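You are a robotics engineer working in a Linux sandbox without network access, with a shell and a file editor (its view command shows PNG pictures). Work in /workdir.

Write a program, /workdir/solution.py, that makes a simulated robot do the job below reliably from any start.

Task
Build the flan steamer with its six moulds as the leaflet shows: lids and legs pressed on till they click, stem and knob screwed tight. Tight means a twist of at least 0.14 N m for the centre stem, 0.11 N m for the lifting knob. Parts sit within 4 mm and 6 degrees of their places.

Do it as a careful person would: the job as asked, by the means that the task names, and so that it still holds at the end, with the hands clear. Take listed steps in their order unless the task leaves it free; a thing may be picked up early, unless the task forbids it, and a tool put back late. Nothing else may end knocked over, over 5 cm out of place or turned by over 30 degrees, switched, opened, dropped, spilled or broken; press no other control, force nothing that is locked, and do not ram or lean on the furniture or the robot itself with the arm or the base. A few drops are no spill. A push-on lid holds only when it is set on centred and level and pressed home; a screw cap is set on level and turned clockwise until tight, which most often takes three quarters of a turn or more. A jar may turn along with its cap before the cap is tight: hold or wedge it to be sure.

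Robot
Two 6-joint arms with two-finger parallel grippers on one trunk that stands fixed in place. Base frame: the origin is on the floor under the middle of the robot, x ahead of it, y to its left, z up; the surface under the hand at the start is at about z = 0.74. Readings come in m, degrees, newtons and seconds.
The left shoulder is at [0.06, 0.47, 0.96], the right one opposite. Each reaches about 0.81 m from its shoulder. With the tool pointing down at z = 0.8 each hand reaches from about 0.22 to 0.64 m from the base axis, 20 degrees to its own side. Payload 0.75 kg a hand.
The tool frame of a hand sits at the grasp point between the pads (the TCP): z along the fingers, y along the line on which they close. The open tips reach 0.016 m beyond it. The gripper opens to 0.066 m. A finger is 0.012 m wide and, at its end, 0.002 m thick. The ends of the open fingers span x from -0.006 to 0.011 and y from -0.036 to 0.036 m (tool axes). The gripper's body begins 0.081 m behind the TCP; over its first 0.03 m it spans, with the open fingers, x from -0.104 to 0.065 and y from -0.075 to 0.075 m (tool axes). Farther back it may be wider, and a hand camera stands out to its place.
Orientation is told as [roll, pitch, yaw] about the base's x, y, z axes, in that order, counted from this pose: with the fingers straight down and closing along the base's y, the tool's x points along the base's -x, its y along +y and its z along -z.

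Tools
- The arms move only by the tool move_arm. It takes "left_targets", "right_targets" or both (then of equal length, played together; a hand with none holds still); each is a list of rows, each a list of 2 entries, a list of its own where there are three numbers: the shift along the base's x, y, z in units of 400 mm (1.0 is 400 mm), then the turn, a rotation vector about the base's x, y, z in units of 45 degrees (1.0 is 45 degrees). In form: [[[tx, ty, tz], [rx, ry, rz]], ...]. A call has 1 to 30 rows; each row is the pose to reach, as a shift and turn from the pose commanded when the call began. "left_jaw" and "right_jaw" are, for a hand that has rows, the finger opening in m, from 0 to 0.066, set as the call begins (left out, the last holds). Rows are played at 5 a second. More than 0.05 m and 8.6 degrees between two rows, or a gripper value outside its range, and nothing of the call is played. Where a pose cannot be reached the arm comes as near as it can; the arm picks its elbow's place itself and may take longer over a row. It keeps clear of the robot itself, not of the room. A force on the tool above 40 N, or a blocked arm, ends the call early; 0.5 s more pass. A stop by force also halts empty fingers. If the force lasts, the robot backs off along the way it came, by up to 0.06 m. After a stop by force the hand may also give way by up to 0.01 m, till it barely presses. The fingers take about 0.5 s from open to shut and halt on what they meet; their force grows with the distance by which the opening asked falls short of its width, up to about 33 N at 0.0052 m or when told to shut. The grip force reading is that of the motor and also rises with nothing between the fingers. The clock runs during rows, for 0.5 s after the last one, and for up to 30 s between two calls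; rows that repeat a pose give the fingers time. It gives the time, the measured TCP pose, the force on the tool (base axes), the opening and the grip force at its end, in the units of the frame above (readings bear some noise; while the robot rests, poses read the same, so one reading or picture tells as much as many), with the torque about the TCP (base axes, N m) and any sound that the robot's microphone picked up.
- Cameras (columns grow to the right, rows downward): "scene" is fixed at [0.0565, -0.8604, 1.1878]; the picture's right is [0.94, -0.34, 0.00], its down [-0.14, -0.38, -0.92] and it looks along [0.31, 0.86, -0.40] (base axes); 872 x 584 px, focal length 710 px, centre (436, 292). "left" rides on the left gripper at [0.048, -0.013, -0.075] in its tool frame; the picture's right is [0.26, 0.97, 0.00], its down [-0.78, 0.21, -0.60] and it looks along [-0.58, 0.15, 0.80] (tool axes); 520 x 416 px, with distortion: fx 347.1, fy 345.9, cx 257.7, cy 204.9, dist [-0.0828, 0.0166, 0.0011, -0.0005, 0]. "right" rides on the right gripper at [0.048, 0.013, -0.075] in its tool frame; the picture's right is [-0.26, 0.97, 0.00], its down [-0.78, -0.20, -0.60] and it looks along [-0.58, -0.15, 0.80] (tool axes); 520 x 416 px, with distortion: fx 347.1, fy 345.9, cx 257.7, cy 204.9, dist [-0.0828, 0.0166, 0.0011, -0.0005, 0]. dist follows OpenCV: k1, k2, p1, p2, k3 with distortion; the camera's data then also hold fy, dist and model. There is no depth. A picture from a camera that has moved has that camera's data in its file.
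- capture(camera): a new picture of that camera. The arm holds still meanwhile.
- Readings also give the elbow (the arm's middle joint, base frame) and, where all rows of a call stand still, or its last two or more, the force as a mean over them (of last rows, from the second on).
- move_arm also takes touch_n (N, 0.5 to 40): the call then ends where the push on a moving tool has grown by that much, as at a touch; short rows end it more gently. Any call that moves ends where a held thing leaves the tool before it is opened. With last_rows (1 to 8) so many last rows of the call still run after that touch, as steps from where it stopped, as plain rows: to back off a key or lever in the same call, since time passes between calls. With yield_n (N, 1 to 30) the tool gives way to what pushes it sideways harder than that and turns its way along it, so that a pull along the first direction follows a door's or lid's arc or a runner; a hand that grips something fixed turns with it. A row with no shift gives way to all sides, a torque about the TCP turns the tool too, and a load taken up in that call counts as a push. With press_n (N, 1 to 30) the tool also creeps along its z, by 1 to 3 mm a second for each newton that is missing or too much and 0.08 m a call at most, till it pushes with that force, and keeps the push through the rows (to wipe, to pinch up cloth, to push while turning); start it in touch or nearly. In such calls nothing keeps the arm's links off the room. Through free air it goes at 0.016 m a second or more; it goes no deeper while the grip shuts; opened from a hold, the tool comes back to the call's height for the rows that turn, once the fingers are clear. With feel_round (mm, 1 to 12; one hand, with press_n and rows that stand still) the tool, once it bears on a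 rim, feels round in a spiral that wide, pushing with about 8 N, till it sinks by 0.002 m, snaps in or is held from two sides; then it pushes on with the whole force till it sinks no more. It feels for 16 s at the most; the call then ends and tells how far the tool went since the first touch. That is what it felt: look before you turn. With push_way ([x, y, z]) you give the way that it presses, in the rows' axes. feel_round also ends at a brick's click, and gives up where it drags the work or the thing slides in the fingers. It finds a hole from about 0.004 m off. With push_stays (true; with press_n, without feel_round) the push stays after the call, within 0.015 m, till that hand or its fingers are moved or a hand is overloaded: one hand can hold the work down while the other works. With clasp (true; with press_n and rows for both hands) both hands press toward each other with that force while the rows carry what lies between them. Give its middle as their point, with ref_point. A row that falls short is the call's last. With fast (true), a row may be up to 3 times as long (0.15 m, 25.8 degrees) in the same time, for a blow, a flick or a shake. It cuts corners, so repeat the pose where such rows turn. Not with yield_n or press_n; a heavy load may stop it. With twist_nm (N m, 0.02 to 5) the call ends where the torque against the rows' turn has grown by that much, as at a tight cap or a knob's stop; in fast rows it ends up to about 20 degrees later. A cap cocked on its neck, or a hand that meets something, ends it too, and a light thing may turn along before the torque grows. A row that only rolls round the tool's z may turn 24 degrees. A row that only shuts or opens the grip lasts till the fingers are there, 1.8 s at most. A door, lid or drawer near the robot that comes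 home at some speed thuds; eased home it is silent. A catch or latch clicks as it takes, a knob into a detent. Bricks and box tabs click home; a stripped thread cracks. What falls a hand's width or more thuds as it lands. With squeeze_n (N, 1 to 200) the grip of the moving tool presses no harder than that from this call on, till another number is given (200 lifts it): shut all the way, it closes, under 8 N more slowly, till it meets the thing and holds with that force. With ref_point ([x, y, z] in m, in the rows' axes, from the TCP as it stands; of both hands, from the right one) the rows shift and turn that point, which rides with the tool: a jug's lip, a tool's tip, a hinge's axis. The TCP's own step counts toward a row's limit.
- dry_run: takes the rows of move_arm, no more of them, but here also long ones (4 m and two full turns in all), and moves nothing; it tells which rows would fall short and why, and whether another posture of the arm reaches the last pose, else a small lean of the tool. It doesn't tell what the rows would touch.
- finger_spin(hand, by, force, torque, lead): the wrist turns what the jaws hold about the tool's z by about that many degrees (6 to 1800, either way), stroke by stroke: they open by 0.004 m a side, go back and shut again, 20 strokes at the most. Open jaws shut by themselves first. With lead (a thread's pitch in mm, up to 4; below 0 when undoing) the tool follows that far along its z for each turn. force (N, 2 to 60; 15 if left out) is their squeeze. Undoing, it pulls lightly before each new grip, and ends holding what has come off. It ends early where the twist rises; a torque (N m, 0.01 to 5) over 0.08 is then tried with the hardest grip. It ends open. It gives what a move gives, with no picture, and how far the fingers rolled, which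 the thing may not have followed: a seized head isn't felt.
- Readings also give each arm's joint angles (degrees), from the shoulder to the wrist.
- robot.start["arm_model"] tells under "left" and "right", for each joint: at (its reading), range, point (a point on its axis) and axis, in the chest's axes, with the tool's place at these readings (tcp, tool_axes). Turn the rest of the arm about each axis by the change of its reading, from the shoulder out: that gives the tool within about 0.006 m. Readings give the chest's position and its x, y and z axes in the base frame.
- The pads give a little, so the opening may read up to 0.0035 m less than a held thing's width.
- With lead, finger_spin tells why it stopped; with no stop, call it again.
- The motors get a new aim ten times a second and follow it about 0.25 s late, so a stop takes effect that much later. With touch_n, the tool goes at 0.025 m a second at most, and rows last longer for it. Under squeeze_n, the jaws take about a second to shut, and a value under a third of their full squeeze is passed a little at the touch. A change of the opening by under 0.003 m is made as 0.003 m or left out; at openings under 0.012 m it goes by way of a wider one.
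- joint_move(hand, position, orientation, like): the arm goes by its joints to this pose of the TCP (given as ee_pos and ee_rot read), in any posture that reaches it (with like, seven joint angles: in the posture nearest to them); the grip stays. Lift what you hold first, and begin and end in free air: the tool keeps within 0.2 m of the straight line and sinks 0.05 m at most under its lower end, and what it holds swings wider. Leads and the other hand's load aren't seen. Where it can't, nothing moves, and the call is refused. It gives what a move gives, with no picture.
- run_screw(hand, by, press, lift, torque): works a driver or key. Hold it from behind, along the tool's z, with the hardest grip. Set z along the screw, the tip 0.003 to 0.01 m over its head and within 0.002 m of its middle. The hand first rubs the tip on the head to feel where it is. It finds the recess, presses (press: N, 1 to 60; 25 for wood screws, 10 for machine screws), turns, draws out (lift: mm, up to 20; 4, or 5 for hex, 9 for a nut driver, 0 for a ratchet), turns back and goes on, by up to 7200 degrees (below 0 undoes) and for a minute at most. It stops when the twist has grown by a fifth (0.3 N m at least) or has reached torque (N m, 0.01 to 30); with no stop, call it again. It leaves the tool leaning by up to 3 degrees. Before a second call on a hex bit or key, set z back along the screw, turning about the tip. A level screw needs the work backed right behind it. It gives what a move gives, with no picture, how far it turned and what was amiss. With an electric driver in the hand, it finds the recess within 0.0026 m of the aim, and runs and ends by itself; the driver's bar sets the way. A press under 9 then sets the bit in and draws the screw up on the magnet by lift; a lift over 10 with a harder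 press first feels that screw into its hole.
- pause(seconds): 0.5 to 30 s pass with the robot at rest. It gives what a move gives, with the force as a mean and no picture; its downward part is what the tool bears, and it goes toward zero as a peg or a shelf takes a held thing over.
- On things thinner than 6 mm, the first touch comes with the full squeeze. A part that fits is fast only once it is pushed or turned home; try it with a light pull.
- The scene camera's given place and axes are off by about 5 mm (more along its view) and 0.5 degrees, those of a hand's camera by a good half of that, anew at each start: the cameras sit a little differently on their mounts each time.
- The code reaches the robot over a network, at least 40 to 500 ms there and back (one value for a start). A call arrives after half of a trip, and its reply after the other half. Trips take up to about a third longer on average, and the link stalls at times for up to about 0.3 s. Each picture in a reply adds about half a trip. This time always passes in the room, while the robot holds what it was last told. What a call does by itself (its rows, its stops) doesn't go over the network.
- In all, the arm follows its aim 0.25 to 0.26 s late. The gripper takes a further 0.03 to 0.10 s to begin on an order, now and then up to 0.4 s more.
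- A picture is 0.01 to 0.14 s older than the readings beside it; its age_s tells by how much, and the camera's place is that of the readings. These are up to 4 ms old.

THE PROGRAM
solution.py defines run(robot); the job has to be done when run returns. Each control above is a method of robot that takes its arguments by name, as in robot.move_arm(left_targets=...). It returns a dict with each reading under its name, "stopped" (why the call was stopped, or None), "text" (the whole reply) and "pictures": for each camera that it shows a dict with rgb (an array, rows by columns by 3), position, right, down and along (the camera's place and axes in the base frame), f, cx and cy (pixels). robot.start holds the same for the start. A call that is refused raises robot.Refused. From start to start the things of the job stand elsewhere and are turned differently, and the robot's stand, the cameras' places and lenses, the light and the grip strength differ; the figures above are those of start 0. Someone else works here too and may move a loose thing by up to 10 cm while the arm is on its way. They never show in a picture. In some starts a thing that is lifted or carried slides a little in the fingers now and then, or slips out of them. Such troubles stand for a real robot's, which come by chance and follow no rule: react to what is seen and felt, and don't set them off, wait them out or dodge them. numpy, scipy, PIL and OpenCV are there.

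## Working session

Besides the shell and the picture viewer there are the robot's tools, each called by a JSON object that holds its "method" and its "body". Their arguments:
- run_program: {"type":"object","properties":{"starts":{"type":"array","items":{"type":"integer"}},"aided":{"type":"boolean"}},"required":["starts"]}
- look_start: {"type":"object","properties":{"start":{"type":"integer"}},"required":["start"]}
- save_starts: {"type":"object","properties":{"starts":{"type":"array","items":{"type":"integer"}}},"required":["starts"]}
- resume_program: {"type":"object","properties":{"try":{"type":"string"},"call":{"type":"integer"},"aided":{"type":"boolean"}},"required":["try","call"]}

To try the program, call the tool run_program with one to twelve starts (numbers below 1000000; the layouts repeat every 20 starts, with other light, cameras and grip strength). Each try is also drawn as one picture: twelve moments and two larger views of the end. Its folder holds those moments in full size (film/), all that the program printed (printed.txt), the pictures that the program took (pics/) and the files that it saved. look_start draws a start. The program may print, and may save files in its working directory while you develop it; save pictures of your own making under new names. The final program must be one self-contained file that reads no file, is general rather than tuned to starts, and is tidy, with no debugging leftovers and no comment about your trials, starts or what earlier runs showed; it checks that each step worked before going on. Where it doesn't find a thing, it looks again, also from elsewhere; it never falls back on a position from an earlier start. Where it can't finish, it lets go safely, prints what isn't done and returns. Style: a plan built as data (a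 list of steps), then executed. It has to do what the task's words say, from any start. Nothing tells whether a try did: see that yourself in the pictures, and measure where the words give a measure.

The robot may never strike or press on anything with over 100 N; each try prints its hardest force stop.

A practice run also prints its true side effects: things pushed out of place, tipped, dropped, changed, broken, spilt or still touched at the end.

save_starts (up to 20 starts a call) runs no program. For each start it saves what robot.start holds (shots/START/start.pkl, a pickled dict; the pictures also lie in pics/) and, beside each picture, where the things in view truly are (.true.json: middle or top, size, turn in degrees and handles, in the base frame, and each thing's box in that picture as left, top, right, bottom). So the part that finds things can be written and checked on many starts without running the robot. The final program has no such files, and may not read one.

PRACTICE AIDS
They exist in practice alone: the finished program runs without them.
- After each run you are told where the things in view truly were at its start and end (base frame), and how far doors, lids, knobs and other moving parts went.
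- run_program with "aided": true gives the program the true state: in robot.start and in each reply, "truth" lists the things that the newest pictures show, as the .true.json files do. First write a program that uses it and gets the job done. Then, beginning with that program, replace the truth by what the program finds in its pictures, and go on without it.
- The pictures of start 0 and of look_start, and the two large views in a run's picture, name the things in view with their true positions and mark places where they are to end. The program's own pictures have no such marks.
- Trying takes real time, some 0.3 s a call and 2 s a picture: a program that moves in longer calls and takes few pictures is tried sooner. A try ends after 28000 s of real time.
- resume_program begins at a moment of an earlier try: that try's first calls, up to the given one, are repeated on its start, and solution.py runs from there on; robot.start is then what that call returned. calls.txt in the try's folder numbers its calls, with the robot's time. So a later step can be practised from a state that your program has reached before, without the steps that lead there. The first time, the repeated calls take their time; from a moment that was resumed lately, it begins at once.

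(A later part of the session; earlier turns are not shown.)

{"method": "run_program", "body": {"starts": [0,2,3,4,6,8,9,12,14,16,17,18], "aided": true}}

```text
start 0: the program ran to its end; ended at 1227 s after 644 calls; force stops 0; side effects: none; picture: runs/027_start0/film.png
truly, at the start (base frame, m): steamer base middle [0.423, -0.04, 0.753], turned -102.0 degrees; pudding mould middle [0.644, 0.351, 0.761], turned 42.0 degrees; pudding mould middle [0.475, 0.245, 0.765], turned -90.0 degrees; pudding mould middle [0.475, 0.155, 0.765], turned -90.0 degrees; pudding mould middle [0.342, 0.427, 0.761], turned 44.0 degrees; pudding mould middle [0.375, 0.245, 0.765], turned -90.0 degrees; pudding mould middle [0.375, 0.155, 0.765], turned -90.0 degrees; steamer shelf middle [0.453, -0.261, 0.756], turned -90.0 degrees; mould lid middle [0.298, 0.337, 0.755], turned -13.0 degrees; mould lid middle [0.273, 0.245, 0.755], turned -90.0 degrees; mould lid middle [0.273, 0.153, 0.755], turned -90.0 degrees; mould lid middle [0.286, -0.22, 0.755], turned -90.0 degrees; mould lid middle [0.287, -0.312, 0.755], turned -90.0 degrees; mould lid middle [0.287, -0.404, 0.755], turned -90.0 degrees; shelf leg middle [0.509, -0.379, 0.782], turned -90.0 degrees; shelf leg middle [0.475, -0.423, 0.782], turned -90.0 degrees
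truly, at the end (base frame, m): steamer base middle [0.305, -0.024, 0.753], turned -91.0 degrees; pudding mould middle [0.331, 0.021, 0.845], turned -34.0 degrees; pudding mould middle [0.33, -0.069, 0.845], turned -112.0 degrees; pudding mould middle [0.253, -0.023, 0.845], turned -74.0 degrees; pudding mould middle [0.331, -0.069, 0.774], turned -1.0 degrees; pudding mould middle [0.253, -0.023, 0.774], turned -90.0 degrees; pudding mould middle [0.331, 0.021, 0.774], turned -107.0 degrees; steamer shelf middle [0.305, -0.023, 0.833], turned -91.0 degrees; mould lid middle [0.331, 0.021, 0.8], turned -59.0 degrees; mould lid middle [0.331, 0.021, 0.871], turned -77.0 degrees; mould lid middle [0.253, -0.023, 0.871], turned -163.0 degrees; mould lid middle [0.33, -0.069, 0.871], turned -97.0 degrees; mould lid middle [0.253, -0.023, 0.8], turned -60.0 degrees; mould lid middle [0.331, -0.069, 0.8], turned -119.0 degrees; shelf leg middle [0.27, -0.082, 0.792], turned -45.0 degrees; shelf leg middle [0.373, -0.024, 0.792], turned -30.0 degrees
The steamer is built.

start 2: the program ran to its end; ended at 1188 s after 656 calls; force stops 0; side effects: none; picture: runs/027_start2/film.png
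truly, at the start (base frame, m): steamer base middle [0.539, -0.091, 0.753], turned -109.0 degrees; pudding mould middle [0.551, 0.288, 0.765], turned -10.0 degrees; pudding mould middle [0.721, 0.143, 0.761], turned -73.0 degrees; pudding mould middle [0.575, 0.105, 0.765], turned -90.0 degrees; pudding mould middle [0.488, 0.375, 0.761], turned -39.0 degrees; pudding mould middle [0.363, 0.367, 0.761], turned -173.0 degrees; pudding mould middle [0.492, 0.098, 0.765], turned 28.0 degrees; steamer shelf middle [0.539, -0.305, 0.756], turned -90.0 degrees; mould lid middle [0.36, 0.202, 0.755], turned -131.0 degrees; mould lid middle [0.529, 0.196, 0.755], turned 31.0 degrees; mould lid middle [0.373, 0.103, 0.755], turned -90.0 degrees; mould lid middle [0.373, -0.263, 0.755], turned -90.0 degrees; mould lid middle [0.365, -0.346, 0.755], turned -73.0 degrees; mould lid middle [0.379, -0.534, 0.751], turned 88.0 degrees; shelf leg middle [0.595, -0.423, 0.782], turned -90.0 degrees; shelf leg middle [0.56, -0.467, 0.782], turned -90.0 degrees
truly, at the end (base frame, m): steamer base middle [0.361, -0.052, 0.753], turned -91.0 degrees; pudding mould middle [0.31, -0.051, 0.774], turned -58.0 degrees; pudding mould middle [0.31, -0.051, 0.845], turned -32.0 degrees; pudding mould middle [0.389, -0.008, 0.845], turned -137.0 degrees; steamer shelf middle [0.361, -0.052, 0.833], turned -92.0 degrees; mould lid middle [0.389, -0.007, 0.8], turned -133.0 degrees; mould lid middle [0.389, -0.008, 0.871], turned -1.0 degrees; mould lid middle [0.31, -0.051, 0.871], turned 118.0 degrees; mould lid middle [0.31, -0.051, 0.8], turned -137.0 degrees; shelf leg middle [0.326, -0.11, 0.792], turned -46.0 degrees; shelf leg middle [0.43, -0.053, 0.792], turned -17.0 degrees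; centre stem middle [0.362, -0.052, 0.831], turned -47.0 degrees; blue spares tray middle [0.475, -0.355, 0.749], turned -90.0 degrees; blue parts tray middle [0.475, 0.195, 0.746], turned -90.0 degrees
The steamer is built.

start 3: the program ran to its end; ended at 1040 s after 565 calls; force stops 0; side effects: none; picture: runs/027_start3/film.png
truly, at the start (base frame, m): steamer base middle [0.498, -0.126, 0.753], turned -118.0 degrees; pudding mould middle [0.554, 0.223, 0.765], turned -114.0 degrees; pudding mould middle [0.669, 0.143, 0.761], turned 153.0 degrees; pudding mould middle [0.575, 0.055, 0.765], turned -90.0 degrees; pudding mould middle [0.475, 0.235, 0.765], turned -90.0 degrees; pudding mould middle [0.503, 0.126, 0.765], turned 173.0 degrees; pudding mould middle [0.475, 0.055, 0.765], turned -90.0 degrees; steamer shelf middle [0.553, -0.342, 0.756], turned 89.0 degrees; mould lid middle [0.414, 0.15, 0.755], turned 102.0 degrees; mould lid middle [0.457, 0.327, 0.751], turned 122.0 degrees; mould lid middle [0.373, 0.053, 0.755], turned -90.0 degrees; mould lid middle [0.373, -0.313, 0.755], turned -90.0 degrees; mould lid middle [0.373, -0.405, 0.755], turned -90.0 degrees; mould lid middle [0.35, -0.499, 0.755], turned -27.0 degrees; shelf leg middle [0.595, -0.473, 0.782], turned -90.0 degrees; shelf leg middle [0.56, -0.517, 0.782], turned -90.0 degrees
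truly, at the end (base frame, m): steamer base middle [0.366, -0.078, 0.753], turned -98.0 degrees; pudding mould middle [0.315, -0.071, 0.774], turned -151.0 degrees; pudding mould middle [0.398, -0.037, 0.845], turned 101.0 degrees; pudding mould middle [0.315, -0.071, 0.845], turned -97.0 degrees; pudding mould middle [0.386, -0.125, 0.774], turned -127.0 degrees; pudding mould middle [0.387, -0.126, 0.845], turned -113.0 degrees; steamer shelf middle [0.367, -0.077, 0.833], turned 143.0 degrees; mould lid middle [0.398, -0.037, 0.871], turned 80.0 degrees; mould lid middle [0.387, -0.126, 0.871], turned -127.0 degrees; mould lid middle [0.315, -0.071, 0.871], turned -82.0 degrees; mould lid middle [0.386, -0.125, 0.8], turned -67.0 degrees; mould lid middle [0.315, -0.071, 0.8], turned -20.0 degrees; shelf leg middle [0.325, -0.132, 0.792], turned -52.0 degrees; shelf leg middle [0.434, -0.087, 0.792], turned -98.0 degrees; centre stem middle [0.366, -0.078, 0.831], turned -53.0 degrees; blue spares tray middle [0.474, -0.405, 0.749], turned -90.0 degrees
The steamer is built.

start 4: the program ran to its end; ended at 1212 s after 718 calls; force stops 0; side effects: none; picture: runs/027_start4/film.png
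truly, at the start (base frame, m): steamer base middle [0.492, 0.008, 0.753], turned -90.0 degrees; pudding mould middle [0.753, 0.375, 0.761], turned -146.0 degrees; pudding mould middle [0.575, 0.295, 0.765], turned -90.0 degrees; pudding mould middle [0.592, 0.198, 0.765], turned -180.0 degrees; pudding mould middle [0.499, 0.376, 0.765], turned 93.0 degrees; pudding mould middle [0.364, 0.377, 0.765], turned 178.0 degrees; pudding mould middle [0.472, 0.186, 0.765], turned 110.0 degrees; steamer shelf middle [0.539, -0.205, 0.756], turned -90.0 degrees; mould lid middle [0.342, 0.473, 0.751], turned -62.0 degrees; mould lid middle [0.429, 0.291, 0.755], turned 75.0 degrees; mould lid middle [0.373, 0.203, 0.755], turned -90.0 degrees; mould lid middle [0.373, -0.163, 0.755], turned -90.0 degrees; mould lid middle [0.373, -0.255, 0.755], turned -90.0 degrees; mould lid middle [0.405, -0.356, 0.755], turned -142.0 degrees; shelf leg middle [0.595, -0.323, 0.782], turned -90.0 degrees; shelf leg middle [0.56, -0.367, 0.782], turned -90.0 degrees
truly, at the end (base frame, m): steamer base middle [0.354, -0.035, 0.753], turned -97.0 degrees; pudding mould middle [0.303, -0.029, 0.845], turned 178.0 degrees; pudding mould middle [0.374, -0.083, 0.845], turned -129.0 degrees; pudding mould middle [0.386, 0.006, 0.845], turned 111.0 degrees; pudding mould middle [0.386, 0.006, 0.774], turned 43.0 degrees; pudding mould middle [0.375, -0.083, 0.774], turned 127.0 degrees; pudding mould middle [0.303, -0.029, 0.774], turned 72.0 degrees; steamer shelf middle [0.354, -0.035, 0.833], turned -97.0 degrees; mould lid middle [0.303, -0.029, 0.8], turned -130.0 degrees; mould lid middle [0.303, -0.029, 0.871], turned 37.0 degrees; mould lid middle [0.386, 0.006, 0.871], turned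 -98.0 degrees; mould lid middle [0.374, -0.083, 0.871], turned 52.0 degrees; mould lid middle [0.386, 0.006, 0.8], turned -68.0 degrees; mould lid middle [0.375, -0.083, 0.8], turned 91.0 degrees; shelf leg middle [0.314, -0.089, 0.792], turned -52.0 degrees; shelf leg middle [0.329, 0.027, 0.792], turned -30.0 degrees
put_on mould: a mould is not where it was
put_on knob: the knob does not go in
The steamer is built.

start 6: the program ran to its end; ended at 1359 s after 667 calls; force stops 0; side effects: none; picture: runs/027_start6/film.png
truly, at the start (base frame, m): steamer base middle [0.536, 0.0, 0.753], turned -102.0 degrees; pudding mould middle [0.753, 0.394, 0.761], turned -83.0 degrees; pudding mould middle [0.567, 0.353, 0.765], turned -8.0 degrees; pudding mould middle [0.683, 0.305, 0.761], turned 76.0 degrees; pudding mould middle [0.449, 0.276, 0.765], turned 80.0 degrees; pudding mould middle [0.464, 0.475, 0.761], turned -110.0 degrees; pudding mould middle [0.49, 0.178, 0.765], turned -76.0 degrees; steamer shelf middle [0.539, -0.205, 0.756], turned -90.0 degrees; mould lid middle [0.373, 0.387, 0.755], turned -90.0 degrees; mould lid middle [0.373, 0.295, 0.755], turned -90.0 degrees; mould lid middle [0.373, 0.203, 0.755], turned -90.0 degrees; mould lid middle [0.373, -0.163, 0.755], turned -90.0 degrees; mould lid middle [0.373, -0.255, 0.755], turned -90.0 degrees; mould lid middle [0.351, -0.361, 0.755], turned 127.0 degrees; shelf leg middle [0.595, -0.323, 0.782], turned -90.0 degrees; shelf leg middle [0.56, -0.367, 0.782], turned -90.0 degrees
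truly, at the end (base frame, m): steamer base middle [0.361, -0.018, 0.753], turned -89.0 degrees; pudding mould middle [0.31, -0.018, 0.845], turned -128.0 degrees; pudding mould middle [0.387, 0.028, 0.845], turned 5.0 degrees; pudding mould middle [0.31, -0.018, 0.774], turned -105.0 degrees; steamer shelf middle [0.361, -0.017, 0.833], turned -89.0 degrees; mould lid middle [0.387, 0.027, 0.8], turned -120.0 degrees; mould lid middle [0.387, 0.028, 0.871], turned -105.0 degrees; mould lid middle [0.31, -0.018, 0.871], turned -60.0 degrees; mould lid middle [0.31, -0.018, 0.8], turned 157.0 degrees; shelf leg middle [0.328, -0.077, 0.792], turned -44.0 degrees; shelf leg middle [0.327, 0.04, 0.792], turned -69.0 degrees; centre stem middle [0.361, -0.018, 0.831], turned -45.0 degrees; lifting knob middle [0.361, -0.018, 0.912], turned -92.0 degrees; blue parts tray middle [0.475, 0.295, 0.746], turned -90.0 degrees; blue spares tray middle [0.475, -0.255, 0.749], turned -90.0 degrees
The steamer is built.

start 8: the program ran to its end; ended at 243 s after 103 calls; force stops 0; side effects: none; picture: runs/027_start8/film.png
truly, at the start (base frame, m): steamer base middle [0.516, 0.094, 0.753], turned -86.0 degrees; pudding mould middle [0.598, 0.426, 0.765], turned -160.0 degrees; pudding mould middle [0.663, 0.334, 0.761], turned 100.0 degrees; pudding mould middle [0.604, 0.248, 0.765], turned -19.0 degrees; pudding mould middle [0.512, 0.358, 0.765], turned 37.0 degrees; pudding mould middle [0.43, 0.518, 0.761], turned -91.0 degrees; pudding mould middle [0.449, 0.227, 0.765], turned 11.0 degrees; steamer shelf middle [0.54, -0.155, 0.756], turned -90.0 degrees; mould lid middle [0.373, 0.437, 0.755], turned -90.0 degrees; mould lid middle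 [0.414, 0.355, 0.755], turned 12.0 degrees; mould lid middle [0.373, 0.253, 0.755], turned -90.0 degrees; mould lid middle [0.373, -0.113, 0.755], turned -90.0 degrees; mould lid middle [0.373, -0.205, 0.755], turned -90.0 degrees; mould lid middle [0.369, -0.383, 0.751], turned 103.0 degrees; shelf leg middle [0.595, -0.273, 0.782], turned -90.0 degrees; shelf leg middle [0.56, -0.317, 0.782], turned -90.0 degrees
truly, at the end (base frame, m): steamer base middle [0.516, 0.094, 0.753], turned -86.0 degrees; pudding mould middle [0.598, 0.426, 0.765], turned -160.0 degrees; pudding mould middle [0.663, 0.334, 0.761], turned 100.0 degrees; pudding mould middle [0.604, 0.248, 0.765], turned -19.0 degrees; pudding mould middle [0.512, 0.358, 0.765], turned 37.0 degrees; pudding mould middle [0.43, 0.518, 0.761], turned -91.0 degrees; pudding mould middle [0.449, 0.227, 0.765], turned 11.0 degrees; steamer shelf middle [0.578, -0.134, 0.756], turned -91.0 degrees; mould lid middle [0.373, 0.437, 0.755], turned -90.0 degrees; mould lid middle [0.414, 0.355, 0.755], turned 12.0 degrees; mould lid middle [0.373, 0.253, 0.755], turned -90.0 degrees; mould lid middle [0.398, -0.093, 0.755], turned -92.0 degrees; mould lid middle [0.394, -0.185, 0.755], turned -93.0 degrees; mould lid middle [0.369, -0.383, 0.751], turned 103.0 degrees; shelf leg middle [0.613, -0.263, 0.782], turned -93.0 degrees; shelf leg middle [0.576, -0.305, 0.782], turned -93.0 degrees
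set_up base: a base is not between the fingers
set_up base: a base is not where it was
set_up base: the fingers did not close on the part
set_up base: a base is not where it was
...9
set_up base: a base is not between the fingers
set_up base: a base is not where it was
Stopped: a base is not where it was. Not done: set_up base, put_on mould, put_on lid, put_

start 9: the program did not end by itself; ended at 64 s after 38 calls; force stops 0; side effects: none; picture: runs/027_start9/film.png
truly, at the start (base frame, m): steamer base middle [0.45, -0.028, 0.753], turned -114.0 degrees; pudding mould middle [0.53, 0.358, 0.765], turned -172.0 degrees; pudding mould middle [0.712, 0.222, 0.761], turned -180.0 degrees; pudding mould middle [0.532, 0.252, 0.765], turned -94.0 degrees; pudding mould middle [0.316, 0.42, 0.761], turned 104.0 degrees; pudding mould middle [0.453, 0.222, 0.765], turned 87.0 degrees; pudding mould middle [0.457, 0.124, 0.765], turned -65.0 degrees; steamer shelf middle [0.489, -0.255, 0.756], turned -90.0 degrees; mould lid middle [0.418, 0.321, 0.755], turned 11.0 degrees; mould lid middle [0.312, 0.242, 0.755], turned -90.0 degrees; mould lid middle [0.312, 0.15, 0.755], turned -90.0 degrees; mould lid middle [0.323, -0.213, 0.755], turned -90.0 degrees; mould lid middle [0.291, -0.484, 0.751], turned -88.0 degrees; mould lid middle [0.317, -0.299, 0.755], turned -154.0 degrees; shelf leg middle [0.545, -0.373, 0.782], turned -90.0 degrees; shelf leg middle [0.51, -0.417, 0.782], turned -90.0 degrees
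truly, at the end (base frame, m): steamer base middle [0.45, -0.028, 0.753], turned -114.0 degrees; pudding mould middle [0.53, 0.358, 0.765], turned -172.0 degrees; pudding mould middle [0.712, 0.222, 0.761], turned -180.0 degrees; pudding mould middle [0.532, 0.252, 0.765], turned -94.0 degrees; pudding mould middle [0.316, 0.42, 0.761], turned 104.0 degrees; pudding mould middle [0.453, 0.222, 0.765], turned 87.0 degrees; pudding mould middle [0.457, 0.124, 0.765], turned -65.0 degrees; steamer shelf middle [0.489, -0.255, 0.756], turned -90.0 degrees; mould lid middle [0.418, 0.321, 0.755], turned 11.0 degrees; mould lid middle [0.312, 0.242, 0.755], turned -90.0 degrees; mould lid middle [0.312, 0.15, 0.755], turned -90.0 degrees; mould lid middle [0.323, -0.213, 0.755], turned -90.0 degrees; mould lid middle [0.291, -0.484, 0.751], turned -88.0 degrees; mould lid middle [0.317, -0.299, 0.755], turned -154.0 degrees; shelf leg middle [0.545, -0.373, 0.782], turned -90.0 degrees; shelf leg middle [0.51, -0.417, 0.782], turned -90.0 degrees

start 12: the program ran to its end; ended at 1190 s after 643 calls; force stops 0; side effects: none; picture: runs/027_start12/film.png
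truly, at the start (base frame, m): steamer base middle [0.412, -0.071, 0.753], turned -96.0 degrees; pudding mould middle [0.475, 0.285, 0.765], turned -90.0 degrees; pudding mould middle [0.567, 0.168, 0.761], turned -8.0 degrees; pudding mould middle [0.462, 0.155, 0.765], turned -93.0 degrees; pudding mould middle [0.372, 0.295, 0.765], turned -15.0 degrees; pudding mould middle [0.498, 0.376, 0.761], turned 47.0 degrees; pudding mould middle [0.375, 0.105, 0.765], turned -90.0 degrees; steamer shelf middle [0.439, -0.305, 0.756], turned -90.0 degrees; mould lid middle [0.273, 0.287, 0.755], turned -90.0 degrees; mould lid middle [0.273, 0.195, 0.755], turned -90.0 degrees; mould lid middle [0.273, 0.103, 0.755], turned -90.0 degrees; mould lid middle [0.273, -0.263, 0.755], turned -90.0 degrees; mould lid middle [0.251, -0.356, 0.755], turned 157.0 degrees; mould lid middle [0.273, -0.447, 0.755], turned -90.0 degrees; shelf leg middle [0.495, -0.423, 0.782], turned -90.0 degrees; shelf leg middle [0.46, -0.467, 0.782], turned -90.0 degrees
truly, at the end (base frame, m): steamer base middle [0.305, -0.049, 0.753], turned -91.0 degrees; pudding mould middle [0.332, -0.005, 0.774], turned -135.0 degrees; pudding mould middle [0.332, -0.005, 0.845], turned -69.0 degrees; pudding mould middle [0.253, -0.048, 0.845], turned -93.0 degrees; pudding mould middle [0.33, -0.095, 0.774], turned -45.0 degrees; pudding mould middle [0.253, -0.049, 0.774], turned 16.0 degrees; pudding mould middle [0.33, -0.095, 0.845], turned -107.0 degrees; steamer shelf middle [0.305, -0.049, 0.833], turned -91.0 degrees; mould lid middle [0.332, -0.005, 0.8], turned -136.0 degrees; mould lid middle [0.332, -0.005, 0.871], turned -75.0 degrees; mould lid middle [0.253, -0.048, 0.871], turned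 -165.0 degrees; mould lid middle [0.33, -0.095, 0.871], turned -61.0 degrees; mould lid middle [0.253, -0.049, 0.8], turned -143.0 degrees; mould lid middle [0.33, -0.095, 0.8], turned -121.0 degrees; shelf leg middle [0.27, -0.108, 0.792], turned -30.0 degrees; shelf leg middle [0.373, -0.05, 0.792], turned -46.0 degrees
The steamer is built.

start 14: the program ran to its end; ended at 1311 s after 796 calls; force stops 2, the hardest at 40 N; side effects: none; picture: runs/027_start14/film.png
truly, at the start (base frame, m): steamer base middle [0.481, -0.033, 0.753], turned -71.0 degrees; pudding mould middle [0.64, 0.376, 0.761], turned 129.0 degrees; pudding mould middle [0.711, 0.244, 0.761], turned -165.0 degrees; pudding mould middle [0.517, 0.163, 0.765], turned -87.0 degrees; pudding mould middle [0.394, 0.416, 0.761], turned 112.0 degrees; pudding mould middle [0.445, 0.331, 0.765], turned 164.0 degrees; pudding mould middle [0.417, 0.158, 0.765], turned -87.0 degrees; steamer shelf middle [0.489, -0.255, 0.756], turned -90.0 degrees; mould lid middle [0.306, 0.335, 0.755], turned -87.0 degrees; mould lid middle [0.371, 0.236, 0.755], turned -91.0 degrees; mould lid middle [0.315, 0.151, 0.755], turned -87.0 degrees; mould lid middle [0.325, -0.223, 0.755], turned 95.0 degrees; mould lid middle [0.323, -0.305, 0.755], turned -90.0 degrees; mould lid middle [0.349, -0.507, 0.751], turned -120.0 degrees; shelf leg middle [0.545, -0.373, 0.782], turned -90.0 degrees; shelf leg middle [0.51, -0.417, 0.782], turned -90.0 degrees
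truly, at the end (base frame, m): steamer base middle [0.296, -0.018, 0.753], turned -101.0 degrees; pudding mould middle [0.331, 0.021, 0.845], turned 26.0 degrees; pudding mould middle [0.246, -0.008, 0.845], turned 155.0 degrees; pudding mould middle [0.313, -0.067, 0.845], turned -128.0 degrees; pudding mould middle [0.313, -0.067, 0.774], turned 57.0 degrees; pudding mould middle [0.331, 0.021, 0.774], turned 131.0 degrees; pudding mould middle [0.245, -0.008, 0.774], turned -100.0 degrees; steamer shelf middle [0.296, -0.018, 0.833], turned -101.0 degrees; mould lid middle [0.245, -0.008, 0.8], turned -129.0 degrees; mould lid middle [0.246, -0.008, 0.871], turned -117.0 degrees; mould lid middle [0.331, 0.021, 0.871], turned -129.0 degrees; mould lid middle [0.313, -0.067, 0.871], turned 114.0 degrees; mould lid middle [0.331, 0.021, 0.8], turned -67.0 degrees; mould lid middle [0.313, -0.067, 0.8], turned -54.0 degrees; shelf leg middle [0.252, -0.069, 0.792], turned -29.0 degrees; shelf leg middle [0.274, 0.046, 0.792], turned -147.0 degrees
put_on lid: the lid did not click
put_on lid: the lid did not click
The steamer is built.

start 16: the program ran to its end; ended at 1230 s after 690 calls; force stops 0; side effects: none; picture: runs/027_start16/film.png
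truly, at the start (base frame, m): steamer base middle [0.553, -0.052, 0.753], turned -85.0 degrees; pudding mould middle [0.663, 0.284, 0.761], turned 102.0 degrees; pudding mould middle [0.575, 0.195, 0.765], turned -90.0 degrees; pudding mould middle [0.575, 0.105, 0.765], turned -90.0 degrees; pudding mould middle [0.322, 0.372, 0.761], turned -113.0 degrees; pudding mould middle [0.495, 0.235, 0.765], turned -26.0 degrees; pudding mould middle [0.457, 0.08, 0.765], turned 71.0 degrees; steamer shelf middle [0.539, -0.305, 0.756], turned -90.0 degrees; mould lid middle [0.373, 0.287, 0.755], turned -90.0 degrees; mould lid middle [0.373, 0.195, 0.755], turned -90.0 degrees; mould lid middle [0.373, 0.103, 0.755], turned -90.0 degrees; mould lid middle [0.373, -0.263, 0.755], turned -90.0 degrees; mould lid middle [0.373, -0.355, 0.755], turned -90.0 degrees; mould lid middle [0.373, -0.447, 0.755], turned -90.0 degrees; shelf leg middle [0.595, -0.423, 0.782], turned -90.0 degrees; shelf leg middle [0.56, -0.467, 0.782], turned -90.0 degrees
truly, at the end (base frame, m): steamer base middle [0.361, -0.05, 0.753], turned -93.0 degrees; pudding mould middle [0.391, -0.007, 0.845], turned 39.0 degrees; pudding mould middle [0.386, -0.097, 0.845], turned -126.0 degrees; pudding mould middle [0.31, -0.047, 0.845], turned -107.0 degrees; pudding mould middle [0.385, -0.096, 0.774], turned -173.0 degrees; pudding mould middle [0.39, -0.006, 0.774], turned -43.0 degrees; pudding mould middle [0.31, -0.047, 0.774], turned 48.0 degrees; steamer shelf middle [0.362, -0.05, 0.833], turned -94.0 degrees; mould lid middle [0.39, -0.006, 0.8], turned -123.0 degrees; mould lid middle [0.31, -0.047, 0.871], turned -107.0 degrees; mould lid middle [0.391, -0.007, 0.871], turned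 117.0 degrees; mould lid middle [0.386, -0.097, 0.871], turned -78.0 degrees; mould lid middle [0.385, -0.096, 0.8], turned -48.0 degrees; mould lid middle [0.31, -0.047, 0.8], turned -109.0 degrees; shelf leg middle [0.324, -0.106, 0.792], turned -32.0 degrees; shelf leg middle [0.331, 0.011, 0.792], turned -20.0 degrees
The steamer is built.

start 17: the program ran to its end; ended at 1340 s after 790 calls; force stops 1, the hardest at 40 N; side effects: none; picture: runs/027_start17/film.png
truly, at the start (base frame, m): steamer base middle [0.508, 0.052, 0.753], turned -101.0 degrees; pudding mould middle [0.699, 0.422, 0.761], turned -97.0 degrees; pudding mould middle [0.697, 0.339, 0.761], turned 0.0 degrees; pudding mould middle [0.588, 0.256, 0.765], turned 15.0 degrees; pudding mould middle [0.325, 0.524, 0.761], turned -105.0 degrees; pudding mould middle [0.456, 0.343, 0.765], turned -89.0 degrees; pudding mould middle [0.457, 0.253, 0.765], turned -89.0 degrees; steamer shelf middle [0.54, -0.155, 0.756], turned -90.0 degrees; mould lid middle [0.341, 0.387, 0.755], turned -98.0 degrees; mould lid middle [0.487, 0.433, 0.755], turned 120.0 degrees; mould lid middle [0.355, 0.25, 0.755], turned -89.0 degrees; mould lid middle [0.389, -0.118, 0.755], turned 75.0 degrees; mould lid middle [0.389, -0.208, 0.755], turned -178.0 degrees; mould lid middle [0.373, -0.297, 0.755], turned -90.0 degrees; shelf leg middle [0.595, -0.273, 0.782], turned -90.0 degrees; shelf leg middle [0.56, -0.317, 0.782], turned -90.0 degrees
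truly, at the end (base frame, m): steamer base middle [0.353, 0.02, 0.753], turned -88.0 degrees; pudding mould middle [0.301, 0.017, 0.845], turned -28.0 degrees; pudding mould middle [0.381, -0.024, 0.845], turned -13.0 degrees; pudding mould middle [0.381, -0.024, 0.774], turned -162.0 degrees; steamer shelf middle [0.353, 0.019, 0.833], turned -88.0 degrees; mould lid middle [0.301, 0.018, 0.8], turned -140.0 degrees; mould lid middle [0.378, 0.065, 0.871], turned 77.0 degrees; mould lid middle [0.378, 0.066, 0.8], turned -103.0 degrees; mould lid middle [0.381, -0.024, 0.871], turned 74.0 degrees; mould lid middle [0.301, 0.017, 0.871], turned -161.0 degrees; mould lid middle [0.381, -0.024, 0.8], turned -102.0 degrees; shelf leg middle [0.321, -0.04, 0.792], turned -58.0 degrees; shelf leg middle [0.421, 0.022, 0.792], turned 63.0 degrees; centre stem middle [0.353, 0.02, 0.831], turned -58.0 degrees; lifting knob middle [0.353, 0.02, 0.912], turned -133.0 degrees; blue parts tray middle [0.456, 0.343, 0.746], turned -89.0 degrees
put_on lid: the lid does not go in
put_on lid: the lid did not click
put_on lid: a lid is not where it was
The steamer is built.

start 18: the program ran to its end; ended at 1026 s after 551 calls; force stops 0; side effects: none; picture: runs/027_start18/film.png
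truly, at the start (base frame, m): steamer base middle [0.575, 0.071, 0.753], turned -106.0 degrees; pudding mould middle [0.598, 0.444, 0.765], turned 109.0 degrees; pudding mould middle [0.792, 0.36, 0.761], turned -170.0 degrees; pudding mould middle [0.611, 0.25, 0.765], turned -92.0 degrees; pudding mould middle [0.497, 0.46, 0.765], turned 15.0 degrees; pudding mould middle [0.514, 0.342, 0.765], turned -92.0 degrees; pudding mould middle [0.524, 0.238, 0.765], turned 82.0 degrees; steamer shelf middle [0.589, -0.155, 0.756], turned -90.0 degrees; mould lid middle [0.415, 0.437, 0.755], turned -92.0 degrees; mould lid middle [0.412, 0.345, 0.755], turned -92.0 degrees; mould lid middle [0.409, 0.253, 0.755], turned -92.0 degrees; mould lid middle [0.423, -0.113, 0.755], turned -90.0 degrees; mould lid middle [0.423, -0.205, 0.755], turned -90.0 degrees; mould lid middle [0.405, -0.287, 0.755], turned -173.0 degrees; shelf leg middle [0.645, -0.273, 0.782], turned -90.0 degrees; shelf leg middle [0.61, -0.317, 0.782], turned -90.0 degrees
truly, at the end (base frame, m): steamer base middle [0.402, 0.042, 0.753], turned -93.0 degrees; pudding mould middle [0.426, -0.005, 0.845], turned 62.0 degrees; pudding mould middle [0.35, 0.044, 0.845], turned -110.0 degrees; pudding mould middle [0.43, 0.085, 0.845], turned -168.0 degrees; pudding mould middle [0.427, -0.004, 0.774], turned -32.0 degrees; pudding mould middle [0.431, 0.086, 0.774], turned -123.0 degrees; pudding mould middle [0.35, 0.044, 0.774], turned 50.0 degrees; steamer shelf middle [0.402, 0.041, 0.833], turned -93.0 degrees; mould lid middle [0.35, 0.044, 0.8], turned -138.0 degrees; mould lid middle [0.431, 0.086, 0.8], turned -124.0 degrees; mould lid middle [0.43, 0.085, 0.871], turned -108.0 degrees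; mould lid middle [0.426, -0.005, 0.871], turned 179.0 degrees; mould lid middle [0.35, 0.044, 0.871], turned -61.0 degrees; mould lid middle [0.427, -0.004, 0.8], turned -161.0 degrees; shelf leg middle [0.366, -0.015, 0.792], turned -47.0 degrees; shelf leg middle [0.371, 0.102, 0.792], turned -138.0 degrees
put_on knob: the knob cannot be put in as it is held
put_on knob: the knob cannot be put in as it is held
put_on knob: the knob cannot be put in as it is held
put_on knob: the knob cannot be put in as it is held
...9
put_on knob: the knob cannot be put in as it is held
put_on knob: the knob cannot be put in as it is held
Stopped: the knob cannot be put in as it is held. Not done: put_on knob, tighten knob
```

```bash
cd /workdir
cp -r src old/src3; cat runs/027_start9/log.txt runs/027_start9/printed.txt; ls runs/027_start9; echo; head -32 runs/027_start8/log.txt | cut -c1-150; for s in 0 2 3 4 6 12 14 16 17 18; do echo $s $(grep -m1 "lost" runs/027_start$s/log.txt) $(grep "===== set_up" runs/027_start$s/log.txt) $(grep -c SEARCH runs/027_start$s/log.txt) $(tail -1 runs/027_start$s/log.txt); done
```

```text
   0    0s ===== survey parts cpu 0
calls.txt
film
film.png
log.txt
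pics
printed.txt
solution.py

   0    0s ===== survey parts cpu 0
    base [ 545 -153]
    shelf [520  93]
    lid [ 378 -113] [ 378 -205] [376 435] [ 374 -382] [376 251] [416 353]
    mould [514 356] [452 225] [607 247] [664 333] [600 424] [432 517]
    stem [ 480 -316]
    knob [ 423 -279]
    leg [ 600 -272] [ 530 -272] [ 566 -315]
    lost [] leaflet [732.   2.] 14 0.21
  38   63s ===== set_up base cpu 163
  38   63s take base right [ 544.5 -153.4  739. ] yaw 45 lean 4
  41   99s    sight base 1 s3.0 0.57 [ 546.4 -153.5  738.7]
  43  103s    sight base 1 s0.7 0.18 [ 546.4 -153.5  738.7]
set_up base: a base is not between the fingers
  45  108s take base right [ 546.4 -153.5  738.7] yaw 45 lean 4
  48  110s    sight base 1 s3.0 0.29 [ 546.4 -153.5  738.7]
set_up base: a base is not where it was
  50  115s SEARCH base [ 546.4 -153.5  738.7]
  55  129s take base right [ 560.7 -151.8  743.7] yaw 46 lean 8
  58  151s    sight base 1 s3.0 0.68 [ 562.4 -150.6  742.8]
  60  154s    sight base 1 s0.7 0.33 [ 562.4 -150.6  742.8]
  66  164s   settled [ 5.5  1.9 16.6] q [ 32  58  50   1  66 -13]
set_up base: the fingers did not close on the part
  69  168s take base right [ 562.4 -150.6  742.8] yaw 46 lean 8
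  72  173s    sight base 1 s3.0 0.34 [ 562.4 -150.6  742.8]
set_up base: a base is not where it was
  74  177s SEARCH base [ 562.4 -150.6  742.8]
  77  181s take base right [ 568.2 -144.6  743.8] yaw 45 lean 8
  80  194s    sight base 1 s3.0 0.72 [ 568.7 -144.6  743.2]
  82  198s    sight base 1 s0.7 0.24 [ 568.7 -144.6  743.2]
set_up base: a base is not between the fingers
  84  202s take base right [ 568.7 -144.6  743.2] yaw 45 lean 8
0 lost [] leaflet [627. -16.] 2 0.21 38 71s ===== set_up base cpu 80 0 644 1227s END cpu 170
2 lost [] leaflet [ 711. -153.] -3 0.21 38 65s ===== set_up base cpu 83 0 656 1188s END cpu 178
3 lost [] leaflet [728. -15.] 2 0.20 38 66s ===== set_up base cpu 80 0 565 1040s END cpu 174
4 lost [] leaflet [739. -41.] -3 0.21 42 68s ===== set_up base cpu 93 1 718 1212s END cpu 192
6 lost [] leaflet [737. 92.] -1 0.21 38 76s ===== set_up base cpu 81 0 667 1358s END cpu 173
12 lost [] leaflet [ 580. -169.] 1 0.21 38 69s ===== set_up base cpu 79 0 643 1190s END cpu 171
14 lost [] leaflet [ 642. -132.] 4 0.21 38 63s ===== set_up base cpu 98 0 796 1311s END cpu 213
16 lost [] leaflet [751. -78.] -0 0.21 38 64s ===== set_up base cpu 80 0 690 1230s END cpu 190
17 lost [] leaflet [729. -35.] 15 0.21 38 64s ===== set_up base cpu 92 1 790 1340s END cpu 206
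18 lost [] leaflet [769. 80.] 4 0.21 38 69s ===== set_up base cpu 90 0 551 1026s END cpu 166
```

```bash
cd /workdir; ls; wc -l src/*; ls runs | tail -30
```

```text
__pycache__
a1.py
a2.py
a3.py
build.sh
dev.py
ed.py
ex
exp.py
explib.py
f1.py
f2.py
g1.py
g2.py
g3.py
g4.py
g5.py
g6.py
g7.py
h1.py
h2.py
h3.py
k1.py
k2.py
kin.py
mont.py
old
p1.py
pics
plot.py
runs
shots
show.py
solution.py
src
start0
tmp
vis0.py
  138 src/10_geom.py
  124 src/20_shapes.py
  347 src/30_vision.py
   97 src/35_finding.py
  187 src/40_arm.py
  124 src/50_room.py
  171 src/60_planning.py
  486 src/70_job.py
  111 src/90_dev.py
 1785 total
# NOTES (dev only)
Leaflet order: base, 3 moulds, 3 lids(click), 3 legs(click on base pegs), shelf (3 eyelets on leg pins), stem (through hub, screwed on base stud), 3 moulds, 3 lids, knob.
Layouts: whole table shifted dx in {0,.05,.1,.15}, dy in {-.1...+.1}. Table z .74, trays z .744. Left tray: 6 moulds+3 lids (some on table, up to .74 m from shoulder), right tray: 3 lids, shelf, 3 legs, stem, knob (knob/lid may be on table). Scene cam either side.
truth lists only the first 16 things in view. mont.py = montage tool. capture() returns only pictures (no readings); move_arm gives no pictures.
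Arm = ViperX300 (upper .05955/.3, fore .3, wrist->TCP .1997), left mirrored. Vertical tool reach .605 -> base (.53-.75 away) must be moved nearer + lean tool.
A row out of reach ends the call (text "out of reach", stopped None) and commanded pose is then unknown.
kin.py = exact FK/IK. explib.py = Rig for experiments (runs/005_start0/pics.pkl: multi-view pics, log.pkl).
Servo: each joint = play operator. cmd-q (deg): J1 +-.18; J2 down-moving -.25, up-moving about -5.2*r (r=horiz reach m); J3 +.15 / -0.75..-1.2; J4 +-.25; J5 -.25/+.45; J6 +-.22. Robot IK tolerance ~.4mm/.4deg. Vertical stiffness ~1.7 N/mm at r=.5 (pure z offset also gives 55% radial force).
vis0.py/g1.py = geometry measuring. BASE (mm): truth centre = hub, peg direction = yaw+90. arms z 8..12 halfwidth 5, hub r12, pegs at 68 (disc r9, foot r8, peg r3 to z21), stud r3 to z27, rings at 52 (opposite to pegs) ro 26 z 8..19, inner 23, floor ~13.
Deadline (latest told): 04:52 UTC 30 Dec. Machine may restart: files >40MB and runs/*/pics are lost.
True vs read pose: constant joint offsets (up to 3.5deg, TCP pos err small) + small flex + camera mount (~3mm) explain to .5mm/.15deg -> self-calibrate with EKF.
DESIGN: src/*.py concatenated by build.sh. One EKF (arm offsets/flex/mount/play + 6dof parts, parent = world/hand/part), edge-model fitting. Move base near table edge first; lean tool outward about closing axis when out of reach; relay far moulds.
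013_start0
014_start0
015_start0
016_start0
017_start0
018_start0
019_start0
020_start0
021_start0
022_start0
023_start0
023_start1
024_start0
024_start1
024_start18
024_start3
025_start1
026_start1
027_start0
027_start12
027_start14
027_start16
027_start17
027_start18
027_start2
027_start3
027_start4
027_start6
027_start8
027_start9
```

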